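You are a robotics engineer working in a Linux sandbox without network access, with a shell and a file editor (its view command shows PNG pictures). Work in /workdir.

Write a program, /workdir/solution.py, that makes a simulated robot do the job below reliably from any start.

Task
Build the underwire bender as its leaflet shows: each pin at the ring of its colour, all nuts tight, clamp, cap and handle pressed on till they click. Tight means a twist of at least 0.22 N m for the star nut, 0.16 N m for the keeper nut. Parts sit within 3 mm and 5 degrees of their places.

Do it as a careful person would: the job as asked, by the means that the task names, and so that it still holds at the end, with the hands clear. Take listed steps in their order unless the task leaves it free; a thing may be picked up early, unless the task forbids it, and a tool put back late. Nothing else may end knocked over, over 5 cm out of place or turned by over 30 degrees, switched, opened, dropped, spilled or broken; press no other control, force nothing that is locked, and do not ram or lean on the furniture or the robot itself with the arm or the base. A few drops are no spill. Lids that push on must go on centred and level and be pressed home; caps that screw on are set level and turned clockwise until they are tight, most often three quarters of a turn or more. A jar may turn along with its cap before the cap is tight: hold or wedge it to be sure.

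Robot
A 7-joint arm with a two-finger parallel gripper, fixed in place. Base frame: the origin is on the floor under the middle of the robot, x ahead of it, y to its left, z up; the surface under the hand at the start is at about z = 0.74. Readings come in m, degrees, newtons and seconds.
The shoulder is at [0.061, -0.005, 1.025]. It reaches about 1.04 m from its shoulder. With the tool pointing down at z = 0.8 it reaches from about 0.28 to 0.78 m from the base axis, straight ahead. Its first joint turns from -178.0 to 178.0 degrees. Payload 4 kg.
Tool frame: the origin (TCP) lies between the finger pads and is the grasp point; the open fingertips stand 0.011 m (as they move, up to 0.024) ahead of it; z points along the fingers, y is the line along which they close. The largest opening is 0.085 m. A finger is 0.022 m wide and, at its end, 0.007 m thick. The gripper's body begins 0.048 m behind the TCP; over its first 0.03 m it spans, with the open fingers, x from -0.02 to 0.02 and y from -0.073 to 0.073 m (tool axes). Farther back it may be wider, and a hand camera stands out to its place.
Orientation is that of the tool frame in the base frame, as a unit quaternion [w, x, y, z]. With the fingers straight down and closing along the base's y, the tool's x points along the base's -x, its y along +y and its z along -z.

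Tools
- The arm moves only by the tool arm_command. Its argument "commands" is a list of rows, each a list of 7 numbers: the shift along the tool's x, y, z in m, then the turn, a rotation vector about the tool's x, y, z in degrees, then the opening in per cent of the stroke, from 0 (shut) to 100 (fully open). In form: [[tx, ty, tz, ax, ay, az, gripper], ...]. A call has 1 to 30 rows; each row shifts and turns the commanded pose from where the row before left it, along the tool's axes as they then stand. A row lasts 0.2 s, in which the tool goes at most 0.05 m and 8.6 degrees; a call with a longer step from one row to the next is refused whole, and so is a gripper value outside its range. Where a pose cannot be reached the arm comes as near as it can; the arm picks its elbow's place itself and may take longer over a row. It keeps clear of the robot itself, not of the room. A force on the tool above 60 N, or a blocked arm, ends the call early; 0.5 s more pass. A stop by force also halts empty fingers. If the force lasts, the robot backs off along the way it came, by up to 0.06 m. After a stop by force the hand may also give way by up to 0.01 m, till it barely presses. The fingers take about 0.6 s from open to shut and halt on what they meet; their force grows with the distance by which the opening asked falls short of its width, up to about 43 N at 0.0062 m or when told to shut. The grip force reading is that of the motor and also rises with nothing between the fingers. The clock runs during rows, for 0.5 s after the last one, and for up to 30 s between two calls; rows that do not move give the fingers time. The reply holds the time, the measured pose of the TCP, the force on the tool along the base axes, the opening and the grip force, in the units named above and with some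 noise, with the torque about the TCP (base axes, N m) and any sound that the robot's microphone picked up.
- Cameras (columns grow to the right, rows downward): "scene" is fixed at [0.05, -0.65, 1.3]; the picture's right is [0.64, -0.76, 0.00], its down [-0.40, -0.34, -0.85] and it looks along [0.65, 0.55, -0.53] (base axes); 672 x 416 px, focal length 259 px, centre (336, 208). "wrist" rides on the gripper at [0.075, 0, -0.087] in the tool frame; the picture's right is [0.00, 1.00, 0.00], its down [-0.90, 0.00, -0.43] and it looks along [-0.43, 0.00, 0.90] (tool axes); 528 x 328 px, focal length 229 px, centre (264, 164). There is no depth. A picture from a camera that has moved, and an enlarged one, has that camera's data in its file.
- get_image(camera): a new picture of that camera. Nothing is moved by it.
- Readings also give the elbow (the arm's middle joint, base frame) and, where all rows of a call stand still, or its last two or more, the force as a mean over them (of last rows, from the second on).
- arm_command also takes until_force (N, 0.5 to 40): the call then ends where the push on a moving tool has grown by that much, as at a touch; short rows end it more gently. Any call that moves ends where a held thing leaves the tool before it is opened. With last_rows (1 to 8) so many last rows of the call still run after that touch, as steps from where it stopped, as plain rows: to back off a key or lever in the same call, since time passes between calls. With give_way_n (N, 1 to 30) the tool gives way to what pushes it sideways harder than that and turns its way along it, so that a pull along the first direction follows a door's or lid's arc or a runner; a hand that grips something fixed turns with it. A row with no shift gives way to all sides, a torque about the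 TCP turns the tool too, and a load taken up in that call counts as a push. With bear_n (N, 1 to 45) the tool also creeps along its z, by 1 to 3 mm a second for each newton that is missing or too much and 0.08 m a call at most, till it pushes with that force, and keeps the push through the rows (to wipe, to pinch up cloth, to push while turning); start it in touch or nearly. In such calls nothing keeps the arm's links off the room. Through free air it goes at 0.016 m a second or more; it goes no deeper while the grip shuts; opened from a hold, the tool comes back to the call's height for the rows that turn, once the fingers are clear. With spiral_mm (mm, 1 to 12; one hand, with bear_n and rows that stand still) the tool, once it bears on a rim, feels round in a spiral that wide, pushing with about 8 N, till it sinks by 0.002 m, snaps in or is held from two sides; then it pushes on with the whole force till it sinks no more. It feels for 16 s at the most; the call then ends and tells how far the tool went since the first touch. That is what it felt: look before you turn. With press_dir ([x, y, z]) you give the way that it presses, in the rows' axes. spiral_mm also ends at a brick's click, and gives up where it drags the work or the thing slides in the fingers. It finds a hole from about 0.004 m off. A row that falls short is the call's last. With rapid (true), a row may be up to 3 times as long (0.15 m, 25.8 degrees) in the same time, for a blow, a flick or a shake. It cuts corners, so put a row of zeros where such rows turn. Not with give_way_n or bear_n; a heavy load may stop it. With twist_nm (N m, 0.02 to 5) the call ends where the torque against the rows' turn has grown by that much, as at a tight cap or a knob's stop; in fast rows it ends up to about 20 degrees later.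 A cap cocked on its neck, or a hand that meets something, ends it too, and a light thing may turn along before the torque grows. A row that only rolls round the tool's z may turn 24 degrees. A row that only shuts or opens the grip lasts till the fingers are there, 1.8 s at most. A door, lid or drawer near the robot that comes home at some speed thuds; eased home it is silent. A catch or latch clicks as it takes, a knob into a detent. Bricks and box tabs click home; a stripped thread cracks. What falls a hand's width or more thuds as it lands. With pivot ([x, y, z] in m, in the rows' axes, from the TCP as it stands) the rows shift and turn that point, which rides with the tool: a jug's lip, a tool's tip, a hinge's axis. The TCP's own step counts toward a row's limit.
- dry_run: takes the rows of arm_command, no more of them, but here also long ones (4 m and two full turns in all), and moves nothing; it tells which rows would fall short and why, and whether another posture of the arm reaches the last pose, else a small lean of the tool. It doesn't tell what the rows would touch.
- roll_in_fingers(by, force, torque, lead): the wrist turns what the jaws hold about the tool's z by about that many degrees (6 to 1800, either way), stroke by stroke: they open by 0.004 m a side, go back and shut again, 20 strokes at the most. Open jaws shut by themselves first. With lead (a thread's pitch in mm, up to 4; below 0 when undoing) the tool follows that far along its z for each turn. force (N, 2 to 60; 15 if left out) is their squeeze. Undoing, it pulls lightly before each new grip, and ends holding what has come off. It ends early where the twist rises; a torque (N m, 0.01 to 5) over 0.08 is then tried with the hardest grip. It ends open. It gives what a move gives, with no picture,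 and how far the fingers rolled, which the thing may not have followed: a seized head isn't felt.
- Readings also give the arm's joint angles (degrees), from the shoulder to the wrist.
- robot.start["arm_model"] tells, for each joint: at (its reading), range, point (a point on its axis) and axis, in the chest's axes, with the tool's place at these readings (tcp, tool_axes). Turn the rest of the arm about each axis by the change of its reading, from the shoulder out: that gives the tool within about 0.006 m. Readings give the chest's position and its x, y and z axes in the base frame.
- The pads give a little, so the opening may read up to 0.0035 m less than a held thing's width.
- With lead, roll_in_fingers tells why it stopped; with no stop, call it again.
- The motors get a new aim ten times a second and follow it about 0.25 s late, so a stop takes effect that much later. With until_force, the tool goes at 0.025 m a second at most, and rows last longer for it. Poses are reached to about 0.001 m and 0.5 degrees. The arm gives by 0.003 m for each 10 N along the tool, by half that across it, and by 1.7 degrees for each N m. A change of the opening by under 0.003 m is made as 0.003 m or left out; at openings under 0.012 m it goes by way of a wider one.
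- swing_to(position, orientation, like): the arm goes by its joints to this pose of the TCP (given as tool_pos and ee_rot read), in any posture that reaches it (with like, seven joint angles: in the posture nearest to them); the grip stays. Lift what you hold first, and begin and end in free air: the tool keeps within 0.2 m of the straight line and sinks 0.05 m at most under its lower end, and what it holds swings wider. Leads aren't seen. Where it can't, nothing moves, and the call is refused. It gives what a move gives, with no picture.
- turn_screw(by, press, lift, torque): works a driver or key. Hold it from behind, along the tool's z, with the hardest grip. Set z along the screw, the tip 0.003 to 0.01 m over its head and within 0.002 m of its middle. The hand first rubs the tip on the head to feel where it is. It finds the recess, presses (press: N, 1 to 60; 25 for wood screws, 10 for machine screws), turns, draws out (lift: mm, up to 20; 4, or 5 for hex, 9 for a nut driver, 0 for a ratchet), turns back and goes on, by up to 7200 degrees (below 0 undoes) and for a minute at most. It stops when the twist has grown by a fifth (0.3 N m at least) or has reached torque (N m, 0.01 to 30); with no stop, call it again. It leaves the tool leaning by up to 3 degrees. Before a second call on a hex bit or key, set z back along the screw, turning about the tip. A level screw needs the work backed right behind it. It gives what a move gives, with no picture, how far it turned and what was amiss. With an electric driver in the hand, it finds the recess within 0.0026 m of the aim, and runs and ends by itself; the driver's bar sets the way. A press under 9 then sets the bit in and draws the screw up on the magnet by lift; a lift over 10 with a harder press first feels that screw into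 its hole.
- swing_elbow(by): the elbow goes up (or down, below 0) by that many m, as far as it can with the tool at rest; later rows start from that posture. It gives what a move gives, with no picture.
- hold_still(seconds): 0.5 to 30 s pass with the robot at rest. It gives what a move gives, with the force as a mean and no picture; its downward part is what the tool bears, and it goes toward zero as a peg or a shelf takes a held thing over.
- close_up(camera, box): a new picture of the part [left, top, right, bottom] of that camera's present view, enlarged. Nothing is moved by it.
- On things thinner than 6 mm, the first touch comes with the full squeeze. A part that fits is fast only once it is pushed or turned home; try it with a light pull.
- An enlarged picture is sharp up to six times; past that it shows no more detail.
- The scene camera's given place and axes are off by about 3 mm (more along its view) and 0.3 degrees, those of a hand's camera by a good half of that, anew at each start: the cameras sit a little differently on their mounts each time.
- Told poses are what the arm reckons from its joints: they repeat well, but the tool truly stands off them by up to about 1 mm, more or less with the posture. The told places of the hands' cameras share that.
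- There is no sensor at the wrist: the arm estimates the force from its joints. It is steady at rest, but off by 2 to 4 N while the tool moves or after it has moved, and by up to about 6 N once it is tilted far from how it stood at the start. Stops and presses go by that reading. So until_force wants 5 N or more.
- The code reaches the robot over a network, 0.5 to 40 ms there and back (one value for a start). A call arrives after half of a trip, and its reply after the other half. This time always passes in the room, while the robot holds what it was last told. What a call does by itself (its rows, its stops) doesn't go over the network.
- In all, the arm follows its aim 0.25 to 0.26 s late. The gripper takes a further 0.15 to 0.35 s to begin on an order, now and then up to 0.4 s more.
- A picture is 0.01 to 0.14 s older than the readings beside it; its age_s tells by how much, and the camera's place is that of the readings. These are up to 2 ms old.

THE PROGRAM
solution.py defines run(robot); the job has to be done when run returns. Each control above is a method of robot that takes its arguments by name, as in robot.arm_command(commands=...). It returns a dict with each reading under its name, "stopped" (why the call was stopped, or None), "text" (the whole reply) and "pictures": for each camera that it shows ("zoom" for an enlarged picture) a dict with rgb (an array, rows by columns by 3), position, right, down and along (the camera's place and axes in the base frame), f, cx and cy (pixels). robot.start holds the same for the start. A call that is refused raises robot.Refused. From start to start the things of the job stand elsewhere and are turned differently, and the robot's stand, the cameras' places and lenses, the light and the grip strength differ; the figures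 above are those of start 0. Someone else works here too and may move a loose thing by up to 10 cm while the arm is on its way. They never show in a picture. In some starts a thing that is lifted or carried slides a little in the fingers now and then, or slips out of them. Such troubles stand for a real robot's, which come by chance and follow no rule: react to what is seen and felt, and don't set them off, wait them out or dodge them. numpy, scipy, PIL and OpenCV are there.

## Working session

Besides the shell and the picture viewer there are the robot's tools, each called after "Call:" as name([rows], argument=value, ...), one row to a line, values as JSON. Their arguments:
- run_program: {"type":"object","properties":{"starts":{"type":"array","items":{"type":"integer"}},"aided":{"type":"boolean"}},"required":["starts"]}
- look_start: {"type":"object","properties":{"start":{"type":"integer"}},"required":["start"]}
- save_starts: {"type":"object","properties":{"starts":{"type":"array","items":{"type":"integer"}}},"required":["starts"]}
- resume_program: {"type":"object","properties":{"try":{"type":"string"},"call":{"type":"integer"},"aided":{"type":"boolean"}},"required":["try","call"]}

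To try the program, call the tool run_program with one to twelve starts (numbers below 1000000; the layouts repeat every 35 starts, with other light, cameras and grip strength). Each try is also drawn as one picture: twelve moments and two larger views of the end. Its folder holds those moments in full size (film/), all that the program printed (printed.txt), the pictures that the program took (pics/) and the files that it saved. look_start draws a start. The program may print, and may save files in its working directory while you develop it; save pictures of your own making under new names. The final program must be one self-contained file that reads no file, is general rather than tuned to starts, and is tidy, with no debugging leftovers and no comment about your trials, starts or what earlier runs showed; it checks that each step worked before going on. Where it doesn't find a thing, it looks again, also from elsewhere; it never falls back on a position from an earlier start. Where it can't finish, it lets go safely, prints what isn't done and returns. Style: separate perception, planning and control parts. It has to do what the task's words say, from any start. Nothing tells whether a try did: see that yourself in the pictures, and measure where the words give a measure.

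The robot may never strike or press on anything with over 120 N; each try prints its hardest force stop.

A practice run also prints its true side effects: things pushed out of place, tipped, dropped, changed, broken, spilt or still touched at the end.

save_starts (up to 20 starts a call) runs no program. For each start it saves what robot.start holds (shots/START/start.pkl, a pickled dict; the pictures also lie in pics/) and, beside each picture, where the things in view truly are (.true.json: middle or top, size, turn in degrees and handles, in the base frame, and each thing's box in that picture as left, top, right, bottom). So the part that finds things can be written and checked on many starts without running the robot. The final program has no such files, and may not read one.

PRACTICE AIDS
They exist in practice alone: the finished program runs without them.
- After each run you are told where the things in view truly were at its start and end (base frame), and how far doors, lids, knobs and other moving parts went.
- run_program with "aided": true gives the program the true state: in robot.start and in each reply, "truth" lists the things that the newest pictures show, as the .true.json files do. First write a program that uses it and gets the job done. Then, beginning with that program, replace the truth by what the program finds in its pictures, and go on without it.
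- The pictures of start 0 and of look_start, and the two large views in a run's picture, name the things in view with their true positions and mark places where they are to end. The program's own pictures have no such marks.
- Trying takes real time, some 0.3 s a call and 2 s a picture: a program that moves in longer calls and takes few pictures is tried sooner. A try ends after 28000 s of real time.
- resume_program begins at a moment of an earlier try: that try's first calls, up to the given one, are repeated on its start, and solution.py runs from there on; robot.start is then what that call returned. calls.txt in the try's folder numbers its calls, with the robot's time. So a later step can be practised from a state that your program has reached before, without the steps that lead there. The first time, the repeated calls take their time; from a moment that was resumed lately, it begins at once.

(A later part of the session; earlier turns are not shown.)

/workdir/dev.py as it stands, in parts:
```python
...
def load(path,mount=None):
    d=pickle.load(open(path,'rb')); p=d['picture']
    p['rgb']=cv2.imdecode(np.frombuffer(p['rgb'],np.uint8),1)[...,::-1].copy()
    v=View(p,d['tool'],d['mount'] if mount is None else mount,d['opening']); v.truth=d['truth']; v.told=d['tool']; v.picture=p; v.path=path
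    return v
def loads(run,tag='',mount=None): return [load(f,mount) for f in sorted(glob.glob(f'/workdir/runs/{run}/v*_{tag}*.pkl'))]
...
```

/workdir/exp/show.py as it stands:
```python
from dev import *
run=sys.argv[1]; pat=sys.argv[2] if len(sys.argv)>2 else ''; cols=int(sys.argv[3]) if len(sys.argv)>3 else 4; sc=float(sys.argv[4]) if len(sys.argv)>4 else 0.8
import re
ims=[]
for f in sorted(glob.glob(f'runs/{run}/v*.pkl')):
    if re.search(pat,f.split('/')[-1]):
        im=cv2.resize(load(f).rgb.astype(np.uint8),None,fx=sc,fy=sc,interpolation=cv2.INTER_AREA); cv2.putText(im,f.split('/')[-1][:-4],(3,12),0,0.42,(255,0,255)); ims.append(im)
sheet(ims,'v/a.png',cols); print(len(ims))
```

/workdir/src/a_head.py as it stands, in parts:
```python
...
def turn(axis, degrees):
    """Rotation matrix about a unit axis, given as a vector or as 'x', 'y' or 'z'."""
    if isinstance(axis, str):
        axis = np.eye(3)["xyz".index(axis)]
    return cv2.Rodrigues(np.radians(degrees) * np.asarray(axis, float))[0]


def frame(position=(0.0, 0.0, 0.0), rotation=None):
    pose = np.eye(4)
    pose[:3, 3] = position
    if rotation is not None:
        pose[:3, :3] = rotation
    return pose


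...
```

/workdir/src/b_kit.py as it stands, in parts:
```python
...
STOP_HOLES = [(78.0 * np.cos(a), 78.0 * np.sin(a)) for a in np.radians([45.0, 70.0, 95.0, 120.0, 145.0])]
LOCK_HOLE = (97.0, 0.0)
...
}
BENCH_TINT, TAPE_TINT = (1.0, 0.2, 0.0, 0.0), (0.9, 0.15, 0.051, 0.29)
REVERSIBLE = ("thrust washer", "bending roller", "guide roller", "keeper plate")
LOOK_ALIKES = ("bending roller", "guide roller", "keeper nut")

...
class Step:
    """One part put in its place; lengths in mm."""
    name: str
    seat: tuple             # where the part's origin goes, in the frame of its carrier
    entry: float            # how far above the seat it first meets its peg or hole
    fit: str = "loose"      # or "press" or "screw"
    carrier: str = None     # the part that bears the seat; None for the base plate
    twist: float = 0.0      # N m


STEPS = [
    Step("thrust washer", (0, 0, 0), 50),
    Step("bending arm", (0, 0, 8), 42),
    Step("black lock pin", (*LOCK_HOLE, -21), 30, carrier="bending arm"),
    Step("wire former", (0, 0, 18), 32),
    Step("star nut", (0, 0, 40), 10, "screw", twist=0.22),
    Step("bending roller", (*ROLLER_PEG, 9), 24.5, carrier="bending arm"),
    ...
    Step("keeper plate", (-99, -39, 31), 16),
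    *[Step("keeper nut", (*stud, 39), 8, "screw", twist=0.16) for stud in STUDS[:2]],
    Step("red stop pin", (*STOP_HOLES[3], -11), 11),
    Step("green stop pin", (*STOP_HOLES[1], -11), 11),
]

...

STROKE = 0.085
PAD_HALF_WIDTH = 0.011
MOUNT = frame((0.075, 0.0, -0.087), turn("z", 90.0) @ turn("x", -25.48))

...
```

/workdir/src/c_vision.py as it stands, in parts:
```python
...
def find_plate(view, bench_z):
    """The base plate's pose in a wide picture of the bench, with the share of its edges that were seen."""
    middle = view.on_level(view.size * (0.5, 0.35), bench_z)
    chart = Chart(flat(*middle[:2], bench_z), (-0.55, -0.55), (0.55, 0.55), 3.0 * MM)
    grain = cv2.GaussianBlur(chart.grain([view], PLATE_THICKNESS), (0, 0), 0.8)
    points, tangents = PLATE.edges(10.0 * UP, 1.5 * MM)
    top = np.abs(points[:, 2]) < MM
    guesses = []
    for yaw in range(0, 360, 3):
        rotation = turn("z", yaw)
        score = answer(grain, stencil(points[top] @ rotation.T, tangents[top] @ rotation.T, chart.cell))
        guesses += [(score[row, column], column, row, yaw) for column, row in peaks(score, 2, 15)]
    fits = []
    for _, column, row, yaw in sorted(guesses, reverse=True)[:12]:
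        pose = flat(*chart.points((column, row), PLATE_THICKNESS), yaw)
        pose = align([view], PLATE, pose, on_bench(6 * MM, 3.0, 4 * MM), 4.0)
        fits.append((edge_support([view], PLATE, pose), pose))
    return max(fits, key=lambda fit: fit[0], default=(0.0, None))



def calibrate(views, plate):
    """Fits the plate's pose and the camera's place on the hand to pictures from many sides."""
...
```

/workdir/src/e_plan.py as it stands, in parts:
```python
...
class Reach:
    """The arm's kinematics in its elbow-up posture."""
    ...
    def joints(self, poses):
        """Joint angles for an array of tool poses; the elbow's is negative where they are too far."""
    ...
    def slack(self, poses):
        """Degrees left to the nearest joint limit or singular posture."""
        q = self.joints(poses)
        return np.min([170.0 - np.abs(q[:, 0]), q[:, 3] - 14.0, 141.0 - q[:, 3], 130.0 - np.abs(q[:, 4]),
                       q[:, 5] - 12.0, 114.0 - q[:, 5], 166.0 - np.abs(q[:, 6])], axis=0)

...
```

```bash
cd /workdir && cat runs/016_start0/printed.txt | cut -c1-230 | head -80; ls runs/017_start0 | head -100 | tr '\n' ' '
```

```text
    ['moment: [0.11, 0.03, 0.1]', 'grip_width: 0.0485', 'grasp_force: 0.2', 'joint angles: [20.7, 44.0, 0.7, 82.7, -1.1, 53.2, -21.7]', 'fingers rolled: 12.0', 'strokes: 2', 'stopped: the twist at the wrist rose to the torque aske
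  roll: t=331.1 err [0. 0. 0.] z 830.5 F [-0.1 -1.   1.9] M [0.11 0.03 0.1 ] w 48.5 gf 0.2 the twist at the wrist rose to the torque asked for {'mean force': [-0.03, -1.01, 1.84], 'fingers rolled': 12.0, 'strokes': 2}
   truth [([1.2, -0.9, 49.5], 0, 141.0)]
  post [ 0.35 -0.36  0.16] 0.0 support 0.78 [([1.2, -0.9, 49.5], 0, 141.0)]
bending roller cost 13.1 [120. -10.  -0.] [ 94.02 -10.    -0.  ] plan 0.7 s
  seen [ 0.69  0.77 -0.52] 0.0 support 0.76
  down: t=341.8 err [-0.67  0.18  0.23] z 767.4 F [ 2.  -0.1  2.9] M [ 0.01  0.46 -0.06] w 32.4 gf 0.0 None {'mean force': [2.22, -0.17, 2.65]}
  grip: t=342.9 err [-0.77  0.08  0.43] z 767.6 F [ 2.  -0.2  3. ] M [ 0.02  0.48 -0.06] w 23.5 gf 42.9 None {'mean force': [2.02, -0.16, 2.92]}
  lift: t=344.0 err [-0.87 -0.12  0.23] z 817.4 F [1.6 1.1 0.7] M [-0.18  0.37 -0.06] w 23.5 gf 42.5 None 
  in hand [-0.39  0.08  0.12] [ 0.08 -0.51 -0.  ] support 0.74 w 0.0235
  plate [ 0.21 -0.2   0.32] support 0.88
  carrier [-0.05  0.16 -0.03] -0.07 support 0.91
   trim 2 [ 0.21 -0.43 -0.14] 0.16
  lower: t=354.5 err [-0.06  0.21  0.88] z 801.3 F [1.  1.5 3.2] M [-0.27  0.33 -0.13] w 23.5 gf 42.8 None 
   left [ 0.29  0.23 -0.26]
  open: t=355.6 err [-0.16  0.11  0.28] z 800.7 F [1.1 1.4 2.7] M [-0.22  0.25 -0.15] w 32.4 gf 0.0 None {'mean force': [1.13, 1.41, 3.04]}
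  post [-0.19  0.34  0.32] 0.0 support 0.85 [([64.2, -0.0, 25.5], 0, -40.0)]
wire clamp cost 3.5 [50. -0. -0.] [-23.04  -0.     0.  ] plan 0.1 s
  seen [-0.31  1.31 -0.13] 0.0 support 0.81
  down: t=364.1 err [-0.29  0.29 -0.57] z 767.2 F [ 1.3 -0.2  3.4] M [-0.03  0.35  0.06] w 26.4 gf 0.0 None {'mean force': [1.25, -0.25, 3.22]}
  grip: t=365.4 err [-0.29  0.29 -0.47] z 767.3 F [ 1.3 -0.3  3.4] M [-0.02  0.35  0.06] w 17.5 gf 42.6 None {'mean force': [1.26, -0.3, 3.35]}
  lift: t=366.3 err [-0.59  0.29 -0.67] z 817.1 F [1.8 0.5 0.6] M [-0.11  0.37 -0.02] w 17.5 gf 43.0 None 
  in hand [-0.45  0.39  0.07] [-0.99 -1.08  0.01] support 0.66 w 0.0175
  plate [ 0.16 -0.34  0.3 ] support 0.84
  carrier [-0.09  0.09 -0.08] 0.15 support 0.90
   trim 1 [-0.16  0.28 -0.14] 0.31
  lower: t=373.6 err [-0.58  0.75  1.79] z 812.8 F [-0.9 -1.4  4.4] M [ 0.11  0.25 -0.08] w 17.5 gf 42.5 None 
   left [-0.14  0.12  0.64]
   truth [([-5.9, -36.9, 70.5], 1, -60.0)]
  post [-0.53 -0.11  0.28] 0.0 support 0.76 [([-4.9, -35.9, 38.5], 0, -60.0)]
  lower: t=380.0 err [0. 0. 0.] z 825.7 F [-0.4  0.3  4. ] M [-0.12  0.17  0.07] w 0.0 gf 34.3 stopped in row 1: the force on the tool changed by as much as was asked; the commanded pose now lies on the row's line, as far along as
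   left [-0.7   0.76  0.84]
  push: t=381.1 err [0.1 0.1 2.4] z 825.6 F [-1.5 -0.3  8.7] M [-0.14  0.24  0.07] w 0.0 gf 33.1 None {'mean force': [-1.48, -0.28, 8.23]}
     left [-0.6   0.86  0.74]
  push: t=382.2 err [0.1 0.2 4.8] z 825.5 F [-2.6 -0.8 12.2] M [-0.14  0.27  0.07] w 0.0 gf 32.9 None {'mean force': [-2.66, -0.76, 12.1]}
     left [-0.6   0.96  0.64]
  push: t=383.4 err [0.1 0.2 7.2] z 825.4 F [-3.8 -1.3 15.7] M [-0.17  0.29  0.07] w 0.0 gf 32.8 None {'mean force': [-3.73, -1.29, 15.71]}
     left [-0.6   0.96  0.54]
  push: t=384.5 err [0.1 0.2 9.7] z 825.4 F [-5.3 -2.1 21.1] M [-0.17  0.34  0.07] w 0.0 gf 33.3 None {'mean force': [-5.33, -1.98, 21.03]}
     left [-0.6   0.96  0.54]
  push: t=385.6 err [ 0.1  0.3 12.1] z 825.3 F [-6.3 -2.3 24.5] M [-0.21  0.38  0.06] w 0.0 gf 33.0 None {'mean force': [-6.34, -2.36, 24.5]}
     left [-0.6   1.06  0.44]
  push: t=386.7 err [ 0.1  0.2 13.7] z 824.4 F [-7.7 -3.3 28.4] M [-0.05  0.48  0.05] w 0.0 gf 33.2 None {'mean force': [-7.44, -3.53, 28.57], 'heard': 'snap'}
     left [-0.6   0.96 -0.46]
  push: t=387.8 err [ 0.   0.2 16.2] z 824.4 F [-8.8 -3.7 32.2] M [-0.07  0.5   0.04] w 0.0 gf 32.6 None {'mean force': [-8.76, -3.67, 32.18]}
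     left [-0.7   0.96 -0.46]
  push: t=388.9 err [ 0.   0.2 18.7] z 824.4 F [-10.3  -4.4  37.6] M [-0.09  0.56  0.03] w 0.0 gf 33.1 None {'mean force': [-10.38, -4.39, 37.48]}
     left [-0.7   0.96 -0.46]
  push: t=390.0 err [ 0.   0.2 21.2] z 824.4 F [-11.5  -4.9  41. ] M [-0.1   0.57  0.03] w 0.0 gf 33.1 None {'mean force': [-11.49, -4.89, 41.04]}
     left [-0.7   0.96 -0.46]
  push: t=391.2 err [ 0.   0.2 23.7] z 824.4 F [-13.1  -5.6  46.4] M [-0.1   0.62  0.02] w 0.0 gf 33.3 None {'mean force': [-13.07, -5.58, 46.2]}
     left [-0.7   0.96 -0.46]
3072, 0.131, 1.3399]
joints allow a turn about the tool's z of: [180.0, -270.0]
chest position: [-0.0011, -0.0004, 1.0246]
chest axes: [[1.0, 0.0, 0.0011], [0.0, 1.0, 0.0004], [-0.0011, -0.0004, 1.0]]
   truth [([-5.9, -36.9, 37.5], 1, -60.0)]
  ease: t=392.3 err [ 0.4 -0.7  0.1] z 826.5 F [ 0.5 -0.3  2.5] M [-0.02  0.2   0.02] w 0.0 gf 34.8 None {'mean force': [0.36, -0.63, 2.76]}
  open: t=393.6 err [ 0.4 -0.7  0.1] z 826.5 F [ 0.5 -0.4  2.5] M [-0.01  0.2   0.02] w 25.9 gf 0.0 None {'mean force': [0.47, -0.38, 2.45]}
  post [-0.21 -0.   -0.31] 0.0 support 0.82 [([-4.9, -36.9, 37.5], 0, -60.0)]
arm handle stage cost 21.8 [-67.  -0.  -0.] [80.95 -0.   -0.  ] [ 0.59 -0.08  0.76] plan 0.4 s
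Traceback (most recent call last):
  File "solution.py", line 1172, in run
    part,move,hold,place=job.loose(step,{'screw':0,'press':10,'loose':45}[step.fit])
                         ~~~~~~~~~^^^^^^^^^^^^^^^^^^^^^^^^^^^^^^^^^^^^^^^^^^^^^^^^^^
  File "solution.py", line 1129, in loose
    hold=s.pick(part,move); goal=move.place@move.hold; arm=s.arm
  File "solution.py", line 1072, in pick
    pose=align([view],part.shape,part.pose,on_bench(3*MM,3.0*(lying or not part.is_round),0.4*MM),10.0)
                                           ~~~~~~~~^^^^^^^^^^^^^^^^^^^^^^^^^^^^^^^^^^^^^^^^^^^^^^
  File "solution.py", line 622, in on_bench
    return freedoms([(spread, 0, 0), (0, spread, 0)] + [(0, 0, rise)] * (rise > 0), [(0, 0, turn_spread)] * (turn_spread > 0))
                                                                                    ~~~~~~~~~~~~~~~~~~~~~~^~~~~~~~~~~~~~~~~~~
TypeError: can't multiply sequence by non-int of type 'numpy.bool'
calls.txt film film.png hold004.pkl hold008.pkl hold014.pkl hold016.pkl hold018.pkl hold024.pkl hold026.pkl hold031.pkl hold035.pkl hold039.pkl hold043.pkl hold047.pkl hold052.pkl hold057.pkl hold061.pkl pics printed.txt solution.py state_done10.pkl state_done11.pkl state_done12.pkl state_done13.pkl state_done14.pkl state_done15.pkl state_done16.pkl state_done5.pkl state_done6.pkl state_done7.pkl state_done8.pkl state_done9.pkl state_star.pkl state_touch10.pkl state_touch11.pkl state_touch12.pkl state_touch13.pkl state_touch14.pkl state_touch15.pkl state_touch16.pkl state_touch5.pkl state_touch6.pkl state_touch7.pkl state_touch8.pkl state_touch9.pkl v001_roll.pkl v002_post_star_nut.pkl v003_pre_bending_roller.pkl v004_hand_bending_roller.pkl v005_wide_bending_roller.pkl v006_post_bending_roller.pkl v007_pre_wire_clamp.pkl v008_hand_wire_clamp.pkl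 v009_wide_wire_clamp.pkl v010_post_wire_clamp.pkl v011_pushed.pkl v012_post_wire_clamp.pkl v013_pre_arm_handle.pkl v014_hand_arm_handle.pkl v015_pre_arm_handle.pkl v016_hand_arm_handle.pkl v017_pre_arm_handle.pkl v018_hand_arm_handle.pkl v019_wide_arm_handle.pkl v020_post_arm_handle.pkl v021_pushed.pkl v022_post_arm_handle.pkl v023_pre_roller_cap.pkl v024_hand_roller_cap.pkl v025_pre_roller_cap.pkl v026_hand_roller_cap.pkl v027_wide_roller_cap.pkl v028_pushed.pkl v029_post_roller_cap.pkl v030_pre_guide_roller.pkl v031_hand_guide_roller.pkl v032_wide_guide_roller.pkl v033_post_guide_roller.pkl v034_pre_guide_roller.pkl v035_hand_guide_roller.pkl v036_wide_guide_roller.pkl v037_post_guide_roller.pkl v038_pre_guide_roller.pkl v039_hand_guide_roller.pkl v040_wide_guide_roller.pkl v041_post_guide_roller.pkl v042_pre_keeper_plate.pkl v043_hand_keeper_plate.pkl v044_wide_keeper_plate.pkl v045_post_keeper_plate.pkl v046_pre_keeper_nut.pkl v047_hand_keeper_nut.pkl v048_wide_keeper_nut.pkl v049_roll.pkl v050_post_keeper_nut.pkl v051_pre_keeper_nut.pkl v052_hand_keeper_nut.pkl v053_wide_keeper_nut.pkl v054_roll.pkl 
```

```bash
cd /workdir && tail -n +190 runs/017_start0/printed.txt | cut -c1-300; ls v | head -50; cat exp/leaf.py; cat exp/col.py
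```

```text
  open: t=678.4 err [0. 0. 0.] z 828.0 F [1.5 0.9 2.7] M [-0.07  0.3   0.03] w 31.7 gf 0.1 None {'mean force': [1.51, 0.92, 2.75]}
  post [-0.43  1.16  3.12] 0.0 support 0.58 [([-122.9, -39.6, 53.5], 0, -50.0), ([330.4, 77.4, -6.5], 0, -113.0)]
keeper nut cost 0.0 [-10.  -0.  -0.] [43.13  0.    0.  ] plan 0.0 s
  seen [0. 0. 0.] 0.0 support 0.00
  down: t=685.9 err [-200.5   283.2    81.12] z 851.3 F [ 1.2 -0.2  0.8] M [0.13 0.15 0.03] w 31.7 gf 0.0 None {'mean force': [1.31, -0.31, 0.75]}
  grip: t=687.0 err [-200.5   283.2    81.22] z 851.4 F [ 1.2 -0.3  0.8] M [0.15 0.14 0.03] w 0.0 gf 34.0 None {'mean force': [1.25, -0.23, 0.8]}
  lift: t=688.7 err [-201.1   283.2    81.22] z 901.4 F [ 1.4  0.7 -0.4] M [-0.08  0.33 -0.12] w 0.0 gf 33.9 None 
  in hand [-0.  0.  0.] [-0. -0. -0.] support 0.00 w 0.0
  plate [-0.32 -0.96 -0.07] support 0.87
   trim 2 [-143.21  357.14    4.57] 1.21
  lower: t=694.0 err [  437.84 -1080.41     0.23] z 905.2 F [0.6 0.5 2.3] M [-0.11  0.11 -0.09] w 0.0 gf 33.8 None 
   left [ 143.81 -357.34   -0.67]
    ['moment: [-0.12, 0.11, -0.09]', 'grip_width: 0.0', 'grasp_force: 34.9', 'joint angles: [64.8, 82.6, 122.5, 108.5, -71.6, 117.2, -175.1]', 'fingers rolled: 0.0', 'strokes: 0', 'stopped: the jaws are shut, and hold nothing']
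  roll: t=696.1 err [0. 0. 0.] z 905.1 F [0.6 0.5 2.3] M [-0.12  0.11 -0.09] w 0.0 gf 34.9 the jaws are shut, and hold nothing {'mean force': [0.63, 0.5, 2.33], 'fingers rolled': 0.0, 'strokes': 0}
   truth [([-122.9, -39.6, 53.5], 0, -50.0), ([330.4, 77.4, -6.5], 0, -113.0)]
  open: t=697.2 err [0. 0. 0.] z 905.1 F [0.6 0.5 2.3] M [-0.11  0.11 -0.1 ] w 31.9 gf 0.1 None {'mean force': [0.63, 0.51, 2.33]}
  post [-0.15 -0.26 -0.39] 0.0 support 0.11 [([-122.9, -39.6, 53.5], 0, -50.0), ([330.4, 77.4, -6.5], 0, -113.0)]
red stop pin cost 0.0 [ 0. -0. -0.] [20.13  0.    0.  ] plan 0.0 s
  seen [ 0.5   1.85 -0.02] 0.0 support 0.55
  down: t=701.9 err [-216.4   146.65  113.06] z 916.0 F [1.1 0.8 1.4] M [-0.14  0.1  -0.01] w 24.0 gf 0.0 None {'mean force': [1.21, 0.76, 1.45]}
  grip: t=703.0 err [-216.4   146.65  113.16] z 916.1 F [1.1 0.9 1.5] M [-0.16  0.11 -0.01] w 0.0 gf 34.4 None {'mean force': [1.07, 0.86, 1.5]}
  lift: t=703.9 err [-217.6   144.75  104.76] z 957.7 F [ 1.1 -1.4  1.3] M [0.22 0.22 0.01] w 0.0 gf 34.7 None {'out of reach, approached as far as the arm can': 'row 2 (row 2: joint 6, 7 at its end (1 is at the shoulder); short by 0.009 m and 0.0 degrees)'}
  in hand [-0. -0.  0.] [ 0. -0. -0.] support 0.01 w 0.0
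  plate [-0.21 -1.13 -0.02] support 0.89
   trim 2 [ 24.74 258.75 -60.77] 2.16
  lower: t=711.1 err [ -72.71 -779.96   -0.63] z 902.3 F [2.3 1.3 2.5] M [-0.12  0.24  0.  ] w 0.0 gf 34.5 None 
   left [ -24.24 -258.15   -0.93]
  open: t=712.4 err [ -72.71 -779.96   -0.63] z 902.3 F [2.3 1.3 2.6] M [-0.13  0.24  0.  ] w 24.0 gf 0.0 None {'mean force': [2.32, 1.3, 2.53]}
  post [ 0.34 -0.28 -1.36] 0.0 support 0.07 []
green stop pin cost 0.0 [ 0. -0. -0.] [10.13  0.    0.  ] plan 0.0 s
  seen [ 2.13 -0.29 -0.04] 0.0 support 0.59
  down: t=717.3 err [-175.63  147.39  120.58] z 923.5 F [1.  0.4 1.8] M [ 0.02  0.2  -0.05] w 24.0 gf 0.0 None {'mean force': [0.98, 0.37, 1.81]}
  grip: t=718.4 err [-175.53  147.39  120.58] z 923.5 F [0.8 0.4 1.9] M [ 0.02  0.18 -0.06] w 0.0 gf 34.4 None {'mean force': [0.95, 0.34, 1.87]}
  lift: t=719.3 err [-177.33  145.59  112.48] z 965.4 F [1.  0.4 0.9] M [0.04 0.18 0.06] w 0.0 gf 34.1 None {'out of reach, approached as far as the arm can': 'row 2 (row 2: joint 6, 7 at its end (1 is at the shoulder); short by 0.009 m and 0.0 degrees)'}
  in hand [ 0. -0.  0.] [-0. -0.  0.] support 0.02 w 0.0
  plate [ 0.09 -1.1   0.02] support 0.89
   trim 2 [ 51.91 178.15 -53.92] 2.41
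  lower: t=726.2 err [-157.32 -535.66   -0.28] z 910.2 F [ 1.7 -1.   0.4] M [ 0.34  0.28 -0.11] w 0.0 gf 34.7 None 
   left [ -52.61 -177.55   -0.18]
  open: t=727.3 err [-157.22 -535.86   -0.28] z 910.2 F [ 1.4 -1.3  2.7] M [ 0.35  0.21 -0.13] w 24.0 gf 0.0 None {'mean force': [1.41, -1.14, 2.23]}
  post [-0.22  0.21  0.8 ] 0.0 support 0.12 []
010_start0.png
010_start12.png
010_start7.png
a.png
b.png
s.png
w.png
w0.png
w1.png
from exp.data import *
ims=[]
for run in ['010_start0','018_start1','018_start3','018_start4','018_start10','018_start11']:
    V,plate,mount,T=survey(run)
    L=[t for t in T if 'leaflet' in t['name'] and 'bender' in t['name']][0]
    sh=Shape(block(-210,210,0,297,-1,0))
    best=None
    for lean in (24,28,32,36):
        pose=flat(*L['centre'][:2],plate[2,3]-0.016,L['yaw'])@frame((0,-0.0965,0.001),turn('x',90-lean))
        R=pose[:3,:3]
        pose=align(V[2:6],sh,pose,on_bench(5*MM,2.0,2*MM)+freedoms(turns=[R[:,0]*4]),6.0,pivot=pose[:3,3])
        s=edge_support(V[2:6],sh,pose)
        if best is None or s>best[0]: best=(s,pose)
    s,pose=best; q=inverse(plate)@pose
    print(run,'%.2f'%s,q[:3,3]*1e3,round(yaw_of(q),1),round(90-lean_of(q),1),np.round(carry(inverse(plate),L['centre'])*1e3))
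    if run in('018_start1','018_start3'): ims+=[draw(v,[(sh,pose)]) for v in V[3:6]]
sheet(ims,'v/a.png',3)
from exp.data import *
import collections
C=collections.defaultdict(list)
def interior(v,sh,pose,white,name):
    s=sh.surface
    if name=='black lock pin': s=s[s[:,2]>0.03]
    if 'stop' in name: s=s[s[:,2]>0.012]
    W=carry(pose,s)
    if v.shows(W[::7]).mean()<0.8: return
    px=np.round(v.project(W)).astype(int); m=np.zeros(v.size[::-1],np.uint8); px=px[((px>=0)&(px<v.size)).all(1)]; m[px[:,1],px[:,0]]=1
    k=int(2.5*MM/v.pixel_size(W[0]))*2+1
    m=cv2.erode(cv2.morphologyEx(m,cv2.MORPH_CLOSE,np.ones((k,k),np.uint8)),np.ones((4,4),np.uint8))
    if m.sum()>8: t=tint_of(v.smooth[m>0],white); C[name].append(t[np.random.randint(len(t),size=40)])
for run in RUNS:
    if run[9:] in ('5','13'): continue
    V,plate,mount,T=survey(run); white=bench_colour(V,plate)
    for t in T:
        if t['name'] not in SHAPES or (t['tilt']>20 and t['name']!='arm handle'): continue
        sh=SHAPES[t['name']]; pose=tpose(t); pose=align(V,sh,pose,on_bench(2*MM,2.0),3.0)
        for v in V: interior(v,sh,pose,white,t['name'])
    for v in V:
        interior(v,SHAPES['pin rack'],plate@flat(0.1885,0.04,-0.016),white,'pin rack')
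        for n,P in (('tape',np.column_stack([np.full(40,0.367),np.linspace(-0.2,0.2,40),np.full(40,-0.016)])),('bench',np.column_stack([np.random.uniform(0.22,0.35,200),np.random.uniform(-0.2,0.28,200),np.full(200,-0.016)])),
                    ('red ring',np.column_stack([arc(*STOP_HOLES[3],7.5)*MM,np.zeros(49)])),('green ring',np.column_stack([arc(*STOP_HOLES[1],7.5)*MM,np.zeros(49)]))):
            W=carry(plate,P); C[n].append(tint_of(sample(v.smooth,v.project(W[v.shows(W)])),white))
np.set_printoptions(precision=3)
for n,c in C.items():
    c=np.vstack(c); print('%16s'%n,np.median(c,0),np.percentile(c,10,0),np.percentile(c,90,0))
```

```bash
cd /workdir && python3 exp/show.py 018_start2 . 4 0.75 2>&1 | tail -1; ls runs/018_start2; cat runs/018_start*/printed.txt | cut -c1-200
```

```text
12
bench.pkl
bench.png
cal.pkl
calls.txt
film
film.png
pics
plate.pkl
printed.txt
solution.py
v001_survey.pkl
v002_survey.pkl
v003_survey.pkl
v004_survey.pkl
v005_survey.pkl
v006_survey.pkl
v007_survey.pkl
v008_survey.pkl
v009_hand.pkl
v010_hand.pkl
v011_hand.pkl
v012_hand.pkl
plate 0.85 [0.62 0.09 0.76] -90 0.82 [ 56.  20.  28. 114.   9.  26. -38.] [  1.  42. -19.  81.  15.  60. 109.]
plate 0.72 [0.67 0.14 0.76] -89 0.66 [ 58.  29.  31. 101.  -2.  31. -31.] [ 11.  48.  -9.  65.   8.  67. 115.]
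plate 0.81 [0.57 0.14 0.76] -90 0.81 [ 55.  18.  13. 115.  27.  31. -65.] [ -3.  42. -38.  87.  28.  60.  97.]
plate 0.77 [0.52 0.14 0.75] -90 no view 0.12 -0.09
0.79 [ 175.  -52.   86.  121.   78.   86. -118.] [158. -76.  79. 100.  74.  98.  60.]
plate 0.81 [0.52 0.09 0.75] -90 0.77 [ 94.  16.  60. 128.   4.  24. -41.] [ 12.  30.  -3. 102.   2.  49. 118.]
plate 0.82 [0.67 0.19 0.76] -90 0.81 [ 52.  31.  16.  94.  13.  36. -48.] [  9.  52. -26.  60.  21.  72. 108.]
plate 0.42 [ 0.58 -0.17  0.75] 180 plate 0.8666644335483406 [0.67 0.09 0.76] -89.98587252282582
0.82 [ 43.  25.  17. 106.  10.  29. -37.] [ -1.  49. -25.  68.  20.  67. 107.]
plate 0.77 [0.62 0.19 0.76] -90 0.67 [ 57.  27.  17. 102.  17.  35. -56.] [  5.  48. -32.  73.  25.  66. 103.]
plate 0.74 [0.52 0.14 0.76] -90 no view 0.12 -0.09
0.77 [ 175.  -51.   86.  122.   78.   85. -118.] [158. -75.  80. 100.  73.  98.  61.]
plate 0.85 [0.62 0.19 0.76] -89 0.74 [ 57.  26.  17. 102.  17.  35. -55.] [  6.  48. -32.  73.  25.  66. 103.]
plate 0.43 [ 0.53 -0.37  0.76] 180 plate 0.8279927148899596 [0.62 0.09 0.75] -89.92627802758682
0.81 [ 52.  20.  23. 114.  13.  26. -42.] [ -2.  43. -24.  80.  19.  61. 106.]
plate 0.70 [0.52 0.09 0.75] -90 no view 0.12 -0.09
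0.80 [ 96.  17.  63. 128.  -1.  23. -36.] [ 15.  30.   1. 102.  -1.  48. 121.]
```

View /workdir/v/a.png

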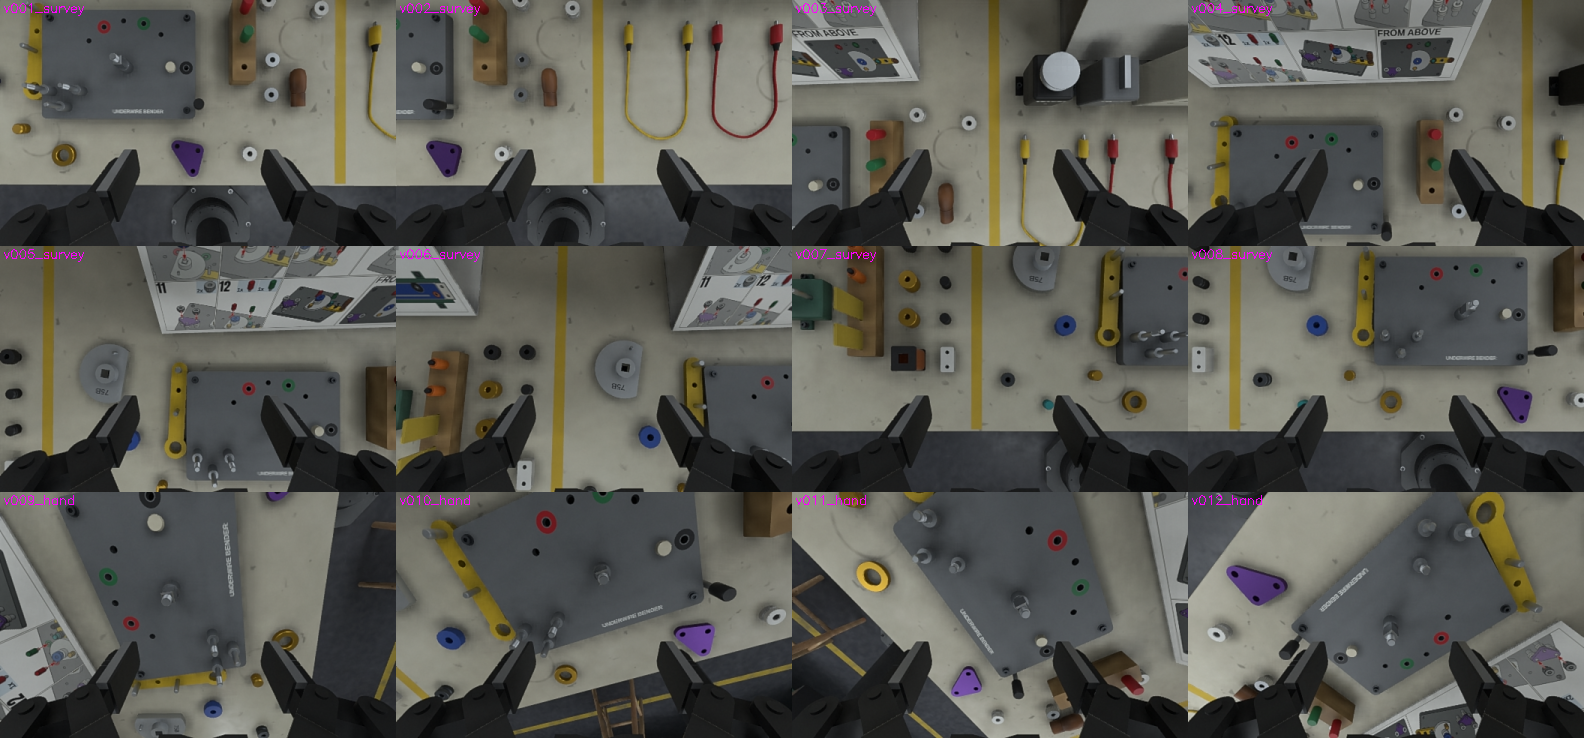

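```bash
cd /workdir && cp -r src src_old1 && python3 - <<'EOF'
import re
def sub(path, old, new, count=1):
    s=open(path).read()
    assert old in s, (path, old)
    open(path,'w').write(s.replace(old,new,count))

# ---------------- kit
sub('src/b_kit.py','''    carrier: str = None     # the part that bears the seat; None for the base plate
    twist: float = 0.0      # N m
''','''    carrier: str = None     # the part that bears the seat; None for the base plate
    through: str = None     # a part whose hole it passes on its way to the seat
    twist: float = 0.0      # N m, the least that counts as tight
    lead: float = 0.0       # of the thread
''')
sub('src/b_kit.py','''Step("black lock pin", (*LOCK_HOLE, -21), 30, carrier="bending arm"),''','''Step("black lock pin", (*LOCK_HOLE, -13), 30, through="bending arm"),''')
sub('src/b_kit.py','''"screw", twist=0.22)''','''"screw", twist=0.22, lead=1.5)''')
sub('src/b_kit.py','''"screw", twist=0.16)''','''"screw", twist=0.16, lead=1.25)''')
sub('src/b_kit.py','''    Step("red stop pin", (*STOP_HOLES[3], -11), 11),
    Step("green stop pin", (*STOP_HOLES[1], -11), 11),
''','''    *[Step(name, (0, 0, -11), 11) for name in STOP_PINS],       # measured from the ring of the pin's colour
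''')
sub('src/b_kit.py','''LOOK_ALIKES = (''','''STOP_PINS = ("red stop pin", "green stop pin")
LOOK_ALIKES = (''')
sub('src/b_kit.py','''BENCH_TINT, TAPE_TINT = (1.0, 0.2, 0.0, 0.0), (0.9, 0.15, 0.051, 0.29)''','''TAPE_TINT = (0.9, 0.15, 0.051, 0.29)''')
sub('src/b_kit.py','''STROKE = 0.085
PAD_HALF_WIDTH = 0.011
MOUNT = frame((0.075, 0.0, -0.087), turn("z", 90.0) @ turn("x", -25.48))''','''BENCH_HEIGHT = 0.74
STROKE = 0.085
PAD_HALF_WIDTH = 0.011
CAMERA_TILT = 25.48
MOUNT = frame((0.075, 0.0, -0.087), turn("z", 90.0) @ turn("x", -CAMERA_TILT))''')
sub('src/c_vision.py','''default=(0.0, None))



''','''default=(0.0, None))


''')
sub('src/e_plan.py','''np.min([170.0 - np.abs(q[:, 0]), q[:, 3] - 14.0, 141.0 - q[:, 3], 130.0 - np.abs(q[:, 4]),
                       q[:, 5] - 12.0, 114.0 - q[:, 5], 166.0 - np.abs(q[:, 6])], axis=0)''','''np.min([170.0 - np.abs(q[:, 0]), q[:, 1] - 6.0, q[:, 3] - 14.0, 141.0 - q[:, 3], 130.0 - np.abs(q[:, 4]),
                       q[:, 5] - 12.0, 114.0 - q[:, 5], 158.0 - np.abs(q[:, 6])], axis=0)''')
EOF
cat > exp/t6.py <<'EOF'
from exp.data import *
s=pickle.load(open('shots/0/start.pkl','rb')); reach=Reach(s)
for run in ['018_start5','018_start9','018_start13','018_start1']:
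    V=loads(run,'survey'); print(run); print(np.round(reach.joints([v.told for v in V])))
print(s['arm_model']['range'])
EOF
python3 -m exp.t6; grep -n "Step(" src_old1/b_kit.py | head -4; cat exp/p2.py; grep -n "lock" runs/013_start0/printed.txt runs/014_start0/printed.txt runs/015_start0/printed.txt -A12 | cut -c1-220 | head -30
```

```text
018_start5
[[-47.  12.  -0. 125. -38.  31.  79.]
 [-29.  28.  -0.  98. -23.  33.  46.]
 [  3.  22.   0. 109.   3.  24.  -5.]
 [ 33.  30.   0.  94.  24.  36. -51.]
 [ 37.  33.   0.  90.  24.  39. -53.]
 [ 37.  33.   0.  90.  24.  39. -53.]
 [ 52.  15.   0. 120.  37.  34. -81.]]
018_start9
[[-53.  17.  -0. 119. -38.  34.  83.]
 [-34.  32.  -0.  93. -24.  37.  52.]
 [ -4.  23.  -0. 109.  -5.  23.   9.]
 [ 28.  28.   0.  99.  22.  32. -45.]
 [ 49.  46.   0.  64.  23.  54. -60.]
 [ 65.  33.   0.  89.  31.  50. -84.]
 [ 46.  11.   0. 126.  39.  30. -78.]]
018_start13
[[-47.  12.  -0. 125. -37.  31.  77.]
 [-29.  28.  -0.  99. -22.  32.  46.]
 [  3.  22.   0. 109.   4.  23.  -7.]
 [ 34.  31.   0.  94.  24.  36. -51.]
 [ 37.  33.   0.  90.  25.  39. -54.]
 [ 37.  33.   0.  90.  25.  39. -54.]
 [ 52.  16.   0. 120.  37.  34. -82.]]
018_start1
[[ -6.  12.  -0. 124.  -8.  18.  13.]
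 [-41.  23.  -0. 106. -31.  34.  65.]
 [-28.  42.  -0.  73. -17.  44.  39.]
 [ -3.  33.  -0.  89.  -3.  33.   6.]
 [ 23.  38.   0.  80.  15.  39. -32.]
 [ 42.  58.   0.  40.  18.  64. -47.]
 [ 56.  39.   0.  79.  27.  51. -71.]
 [ 35.  19.   0. 113.  30.  29. -59.]]
[[-175.0, 175.0], [-126.0, 126.0], [-175.0, 175.0], [2.0, 145.0], [-175.0, 175.0], [-117.0, 117.0], [-175.0, 175.0]]
128:    Step("thrust washer", (0, 0, 0), 50),
129:    Step("bending arm", (0, 0, 8), 42),
130:    Step("black lock pin", (*LOCK_HOLE, -21), 30, carrier="bending arm"),
131:    Step("wire former", (0, 0, 18), 32),
def run(robot):
    job,_=restore(robot,BLOB); arm=job.arm
    step=STEPS[4]
    part,move,hold,place=job.loose(step,0)
    job.lower(place,6)
    arm.call('hold_still',seconds=0.5); say(arm,'still')
    dump(job,'nut',place=place,hold=hold)
    TAG[0]='set'; arm.look(carry(arm.pose@hold,part.shape.middle),0.08)
    for k in range(6):
        r=arm.call('roll_in_fingers',by=360,force=15,torque=0.3,lead=1.5); print(r['text'][-420:] if k==0 else r['text'][:200]); arm.aim=arm.pose; say(arm,'roll'); print('  ',np.array(arm.joints),(arm.pose-place)[:3,3]*1e3)
        TAG[0]='roll'; arm.look(carry(arm.pose@hold,part.shape.middle),0.08)
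        print([(np.round(carry(inverse(job.bench.plate),t['centre'])*1e3,1).tolist(),t['tilt'],t['yaw']) for t in view_truth(arm) if t['name']==part.name])
        if arm.stopped: break
```

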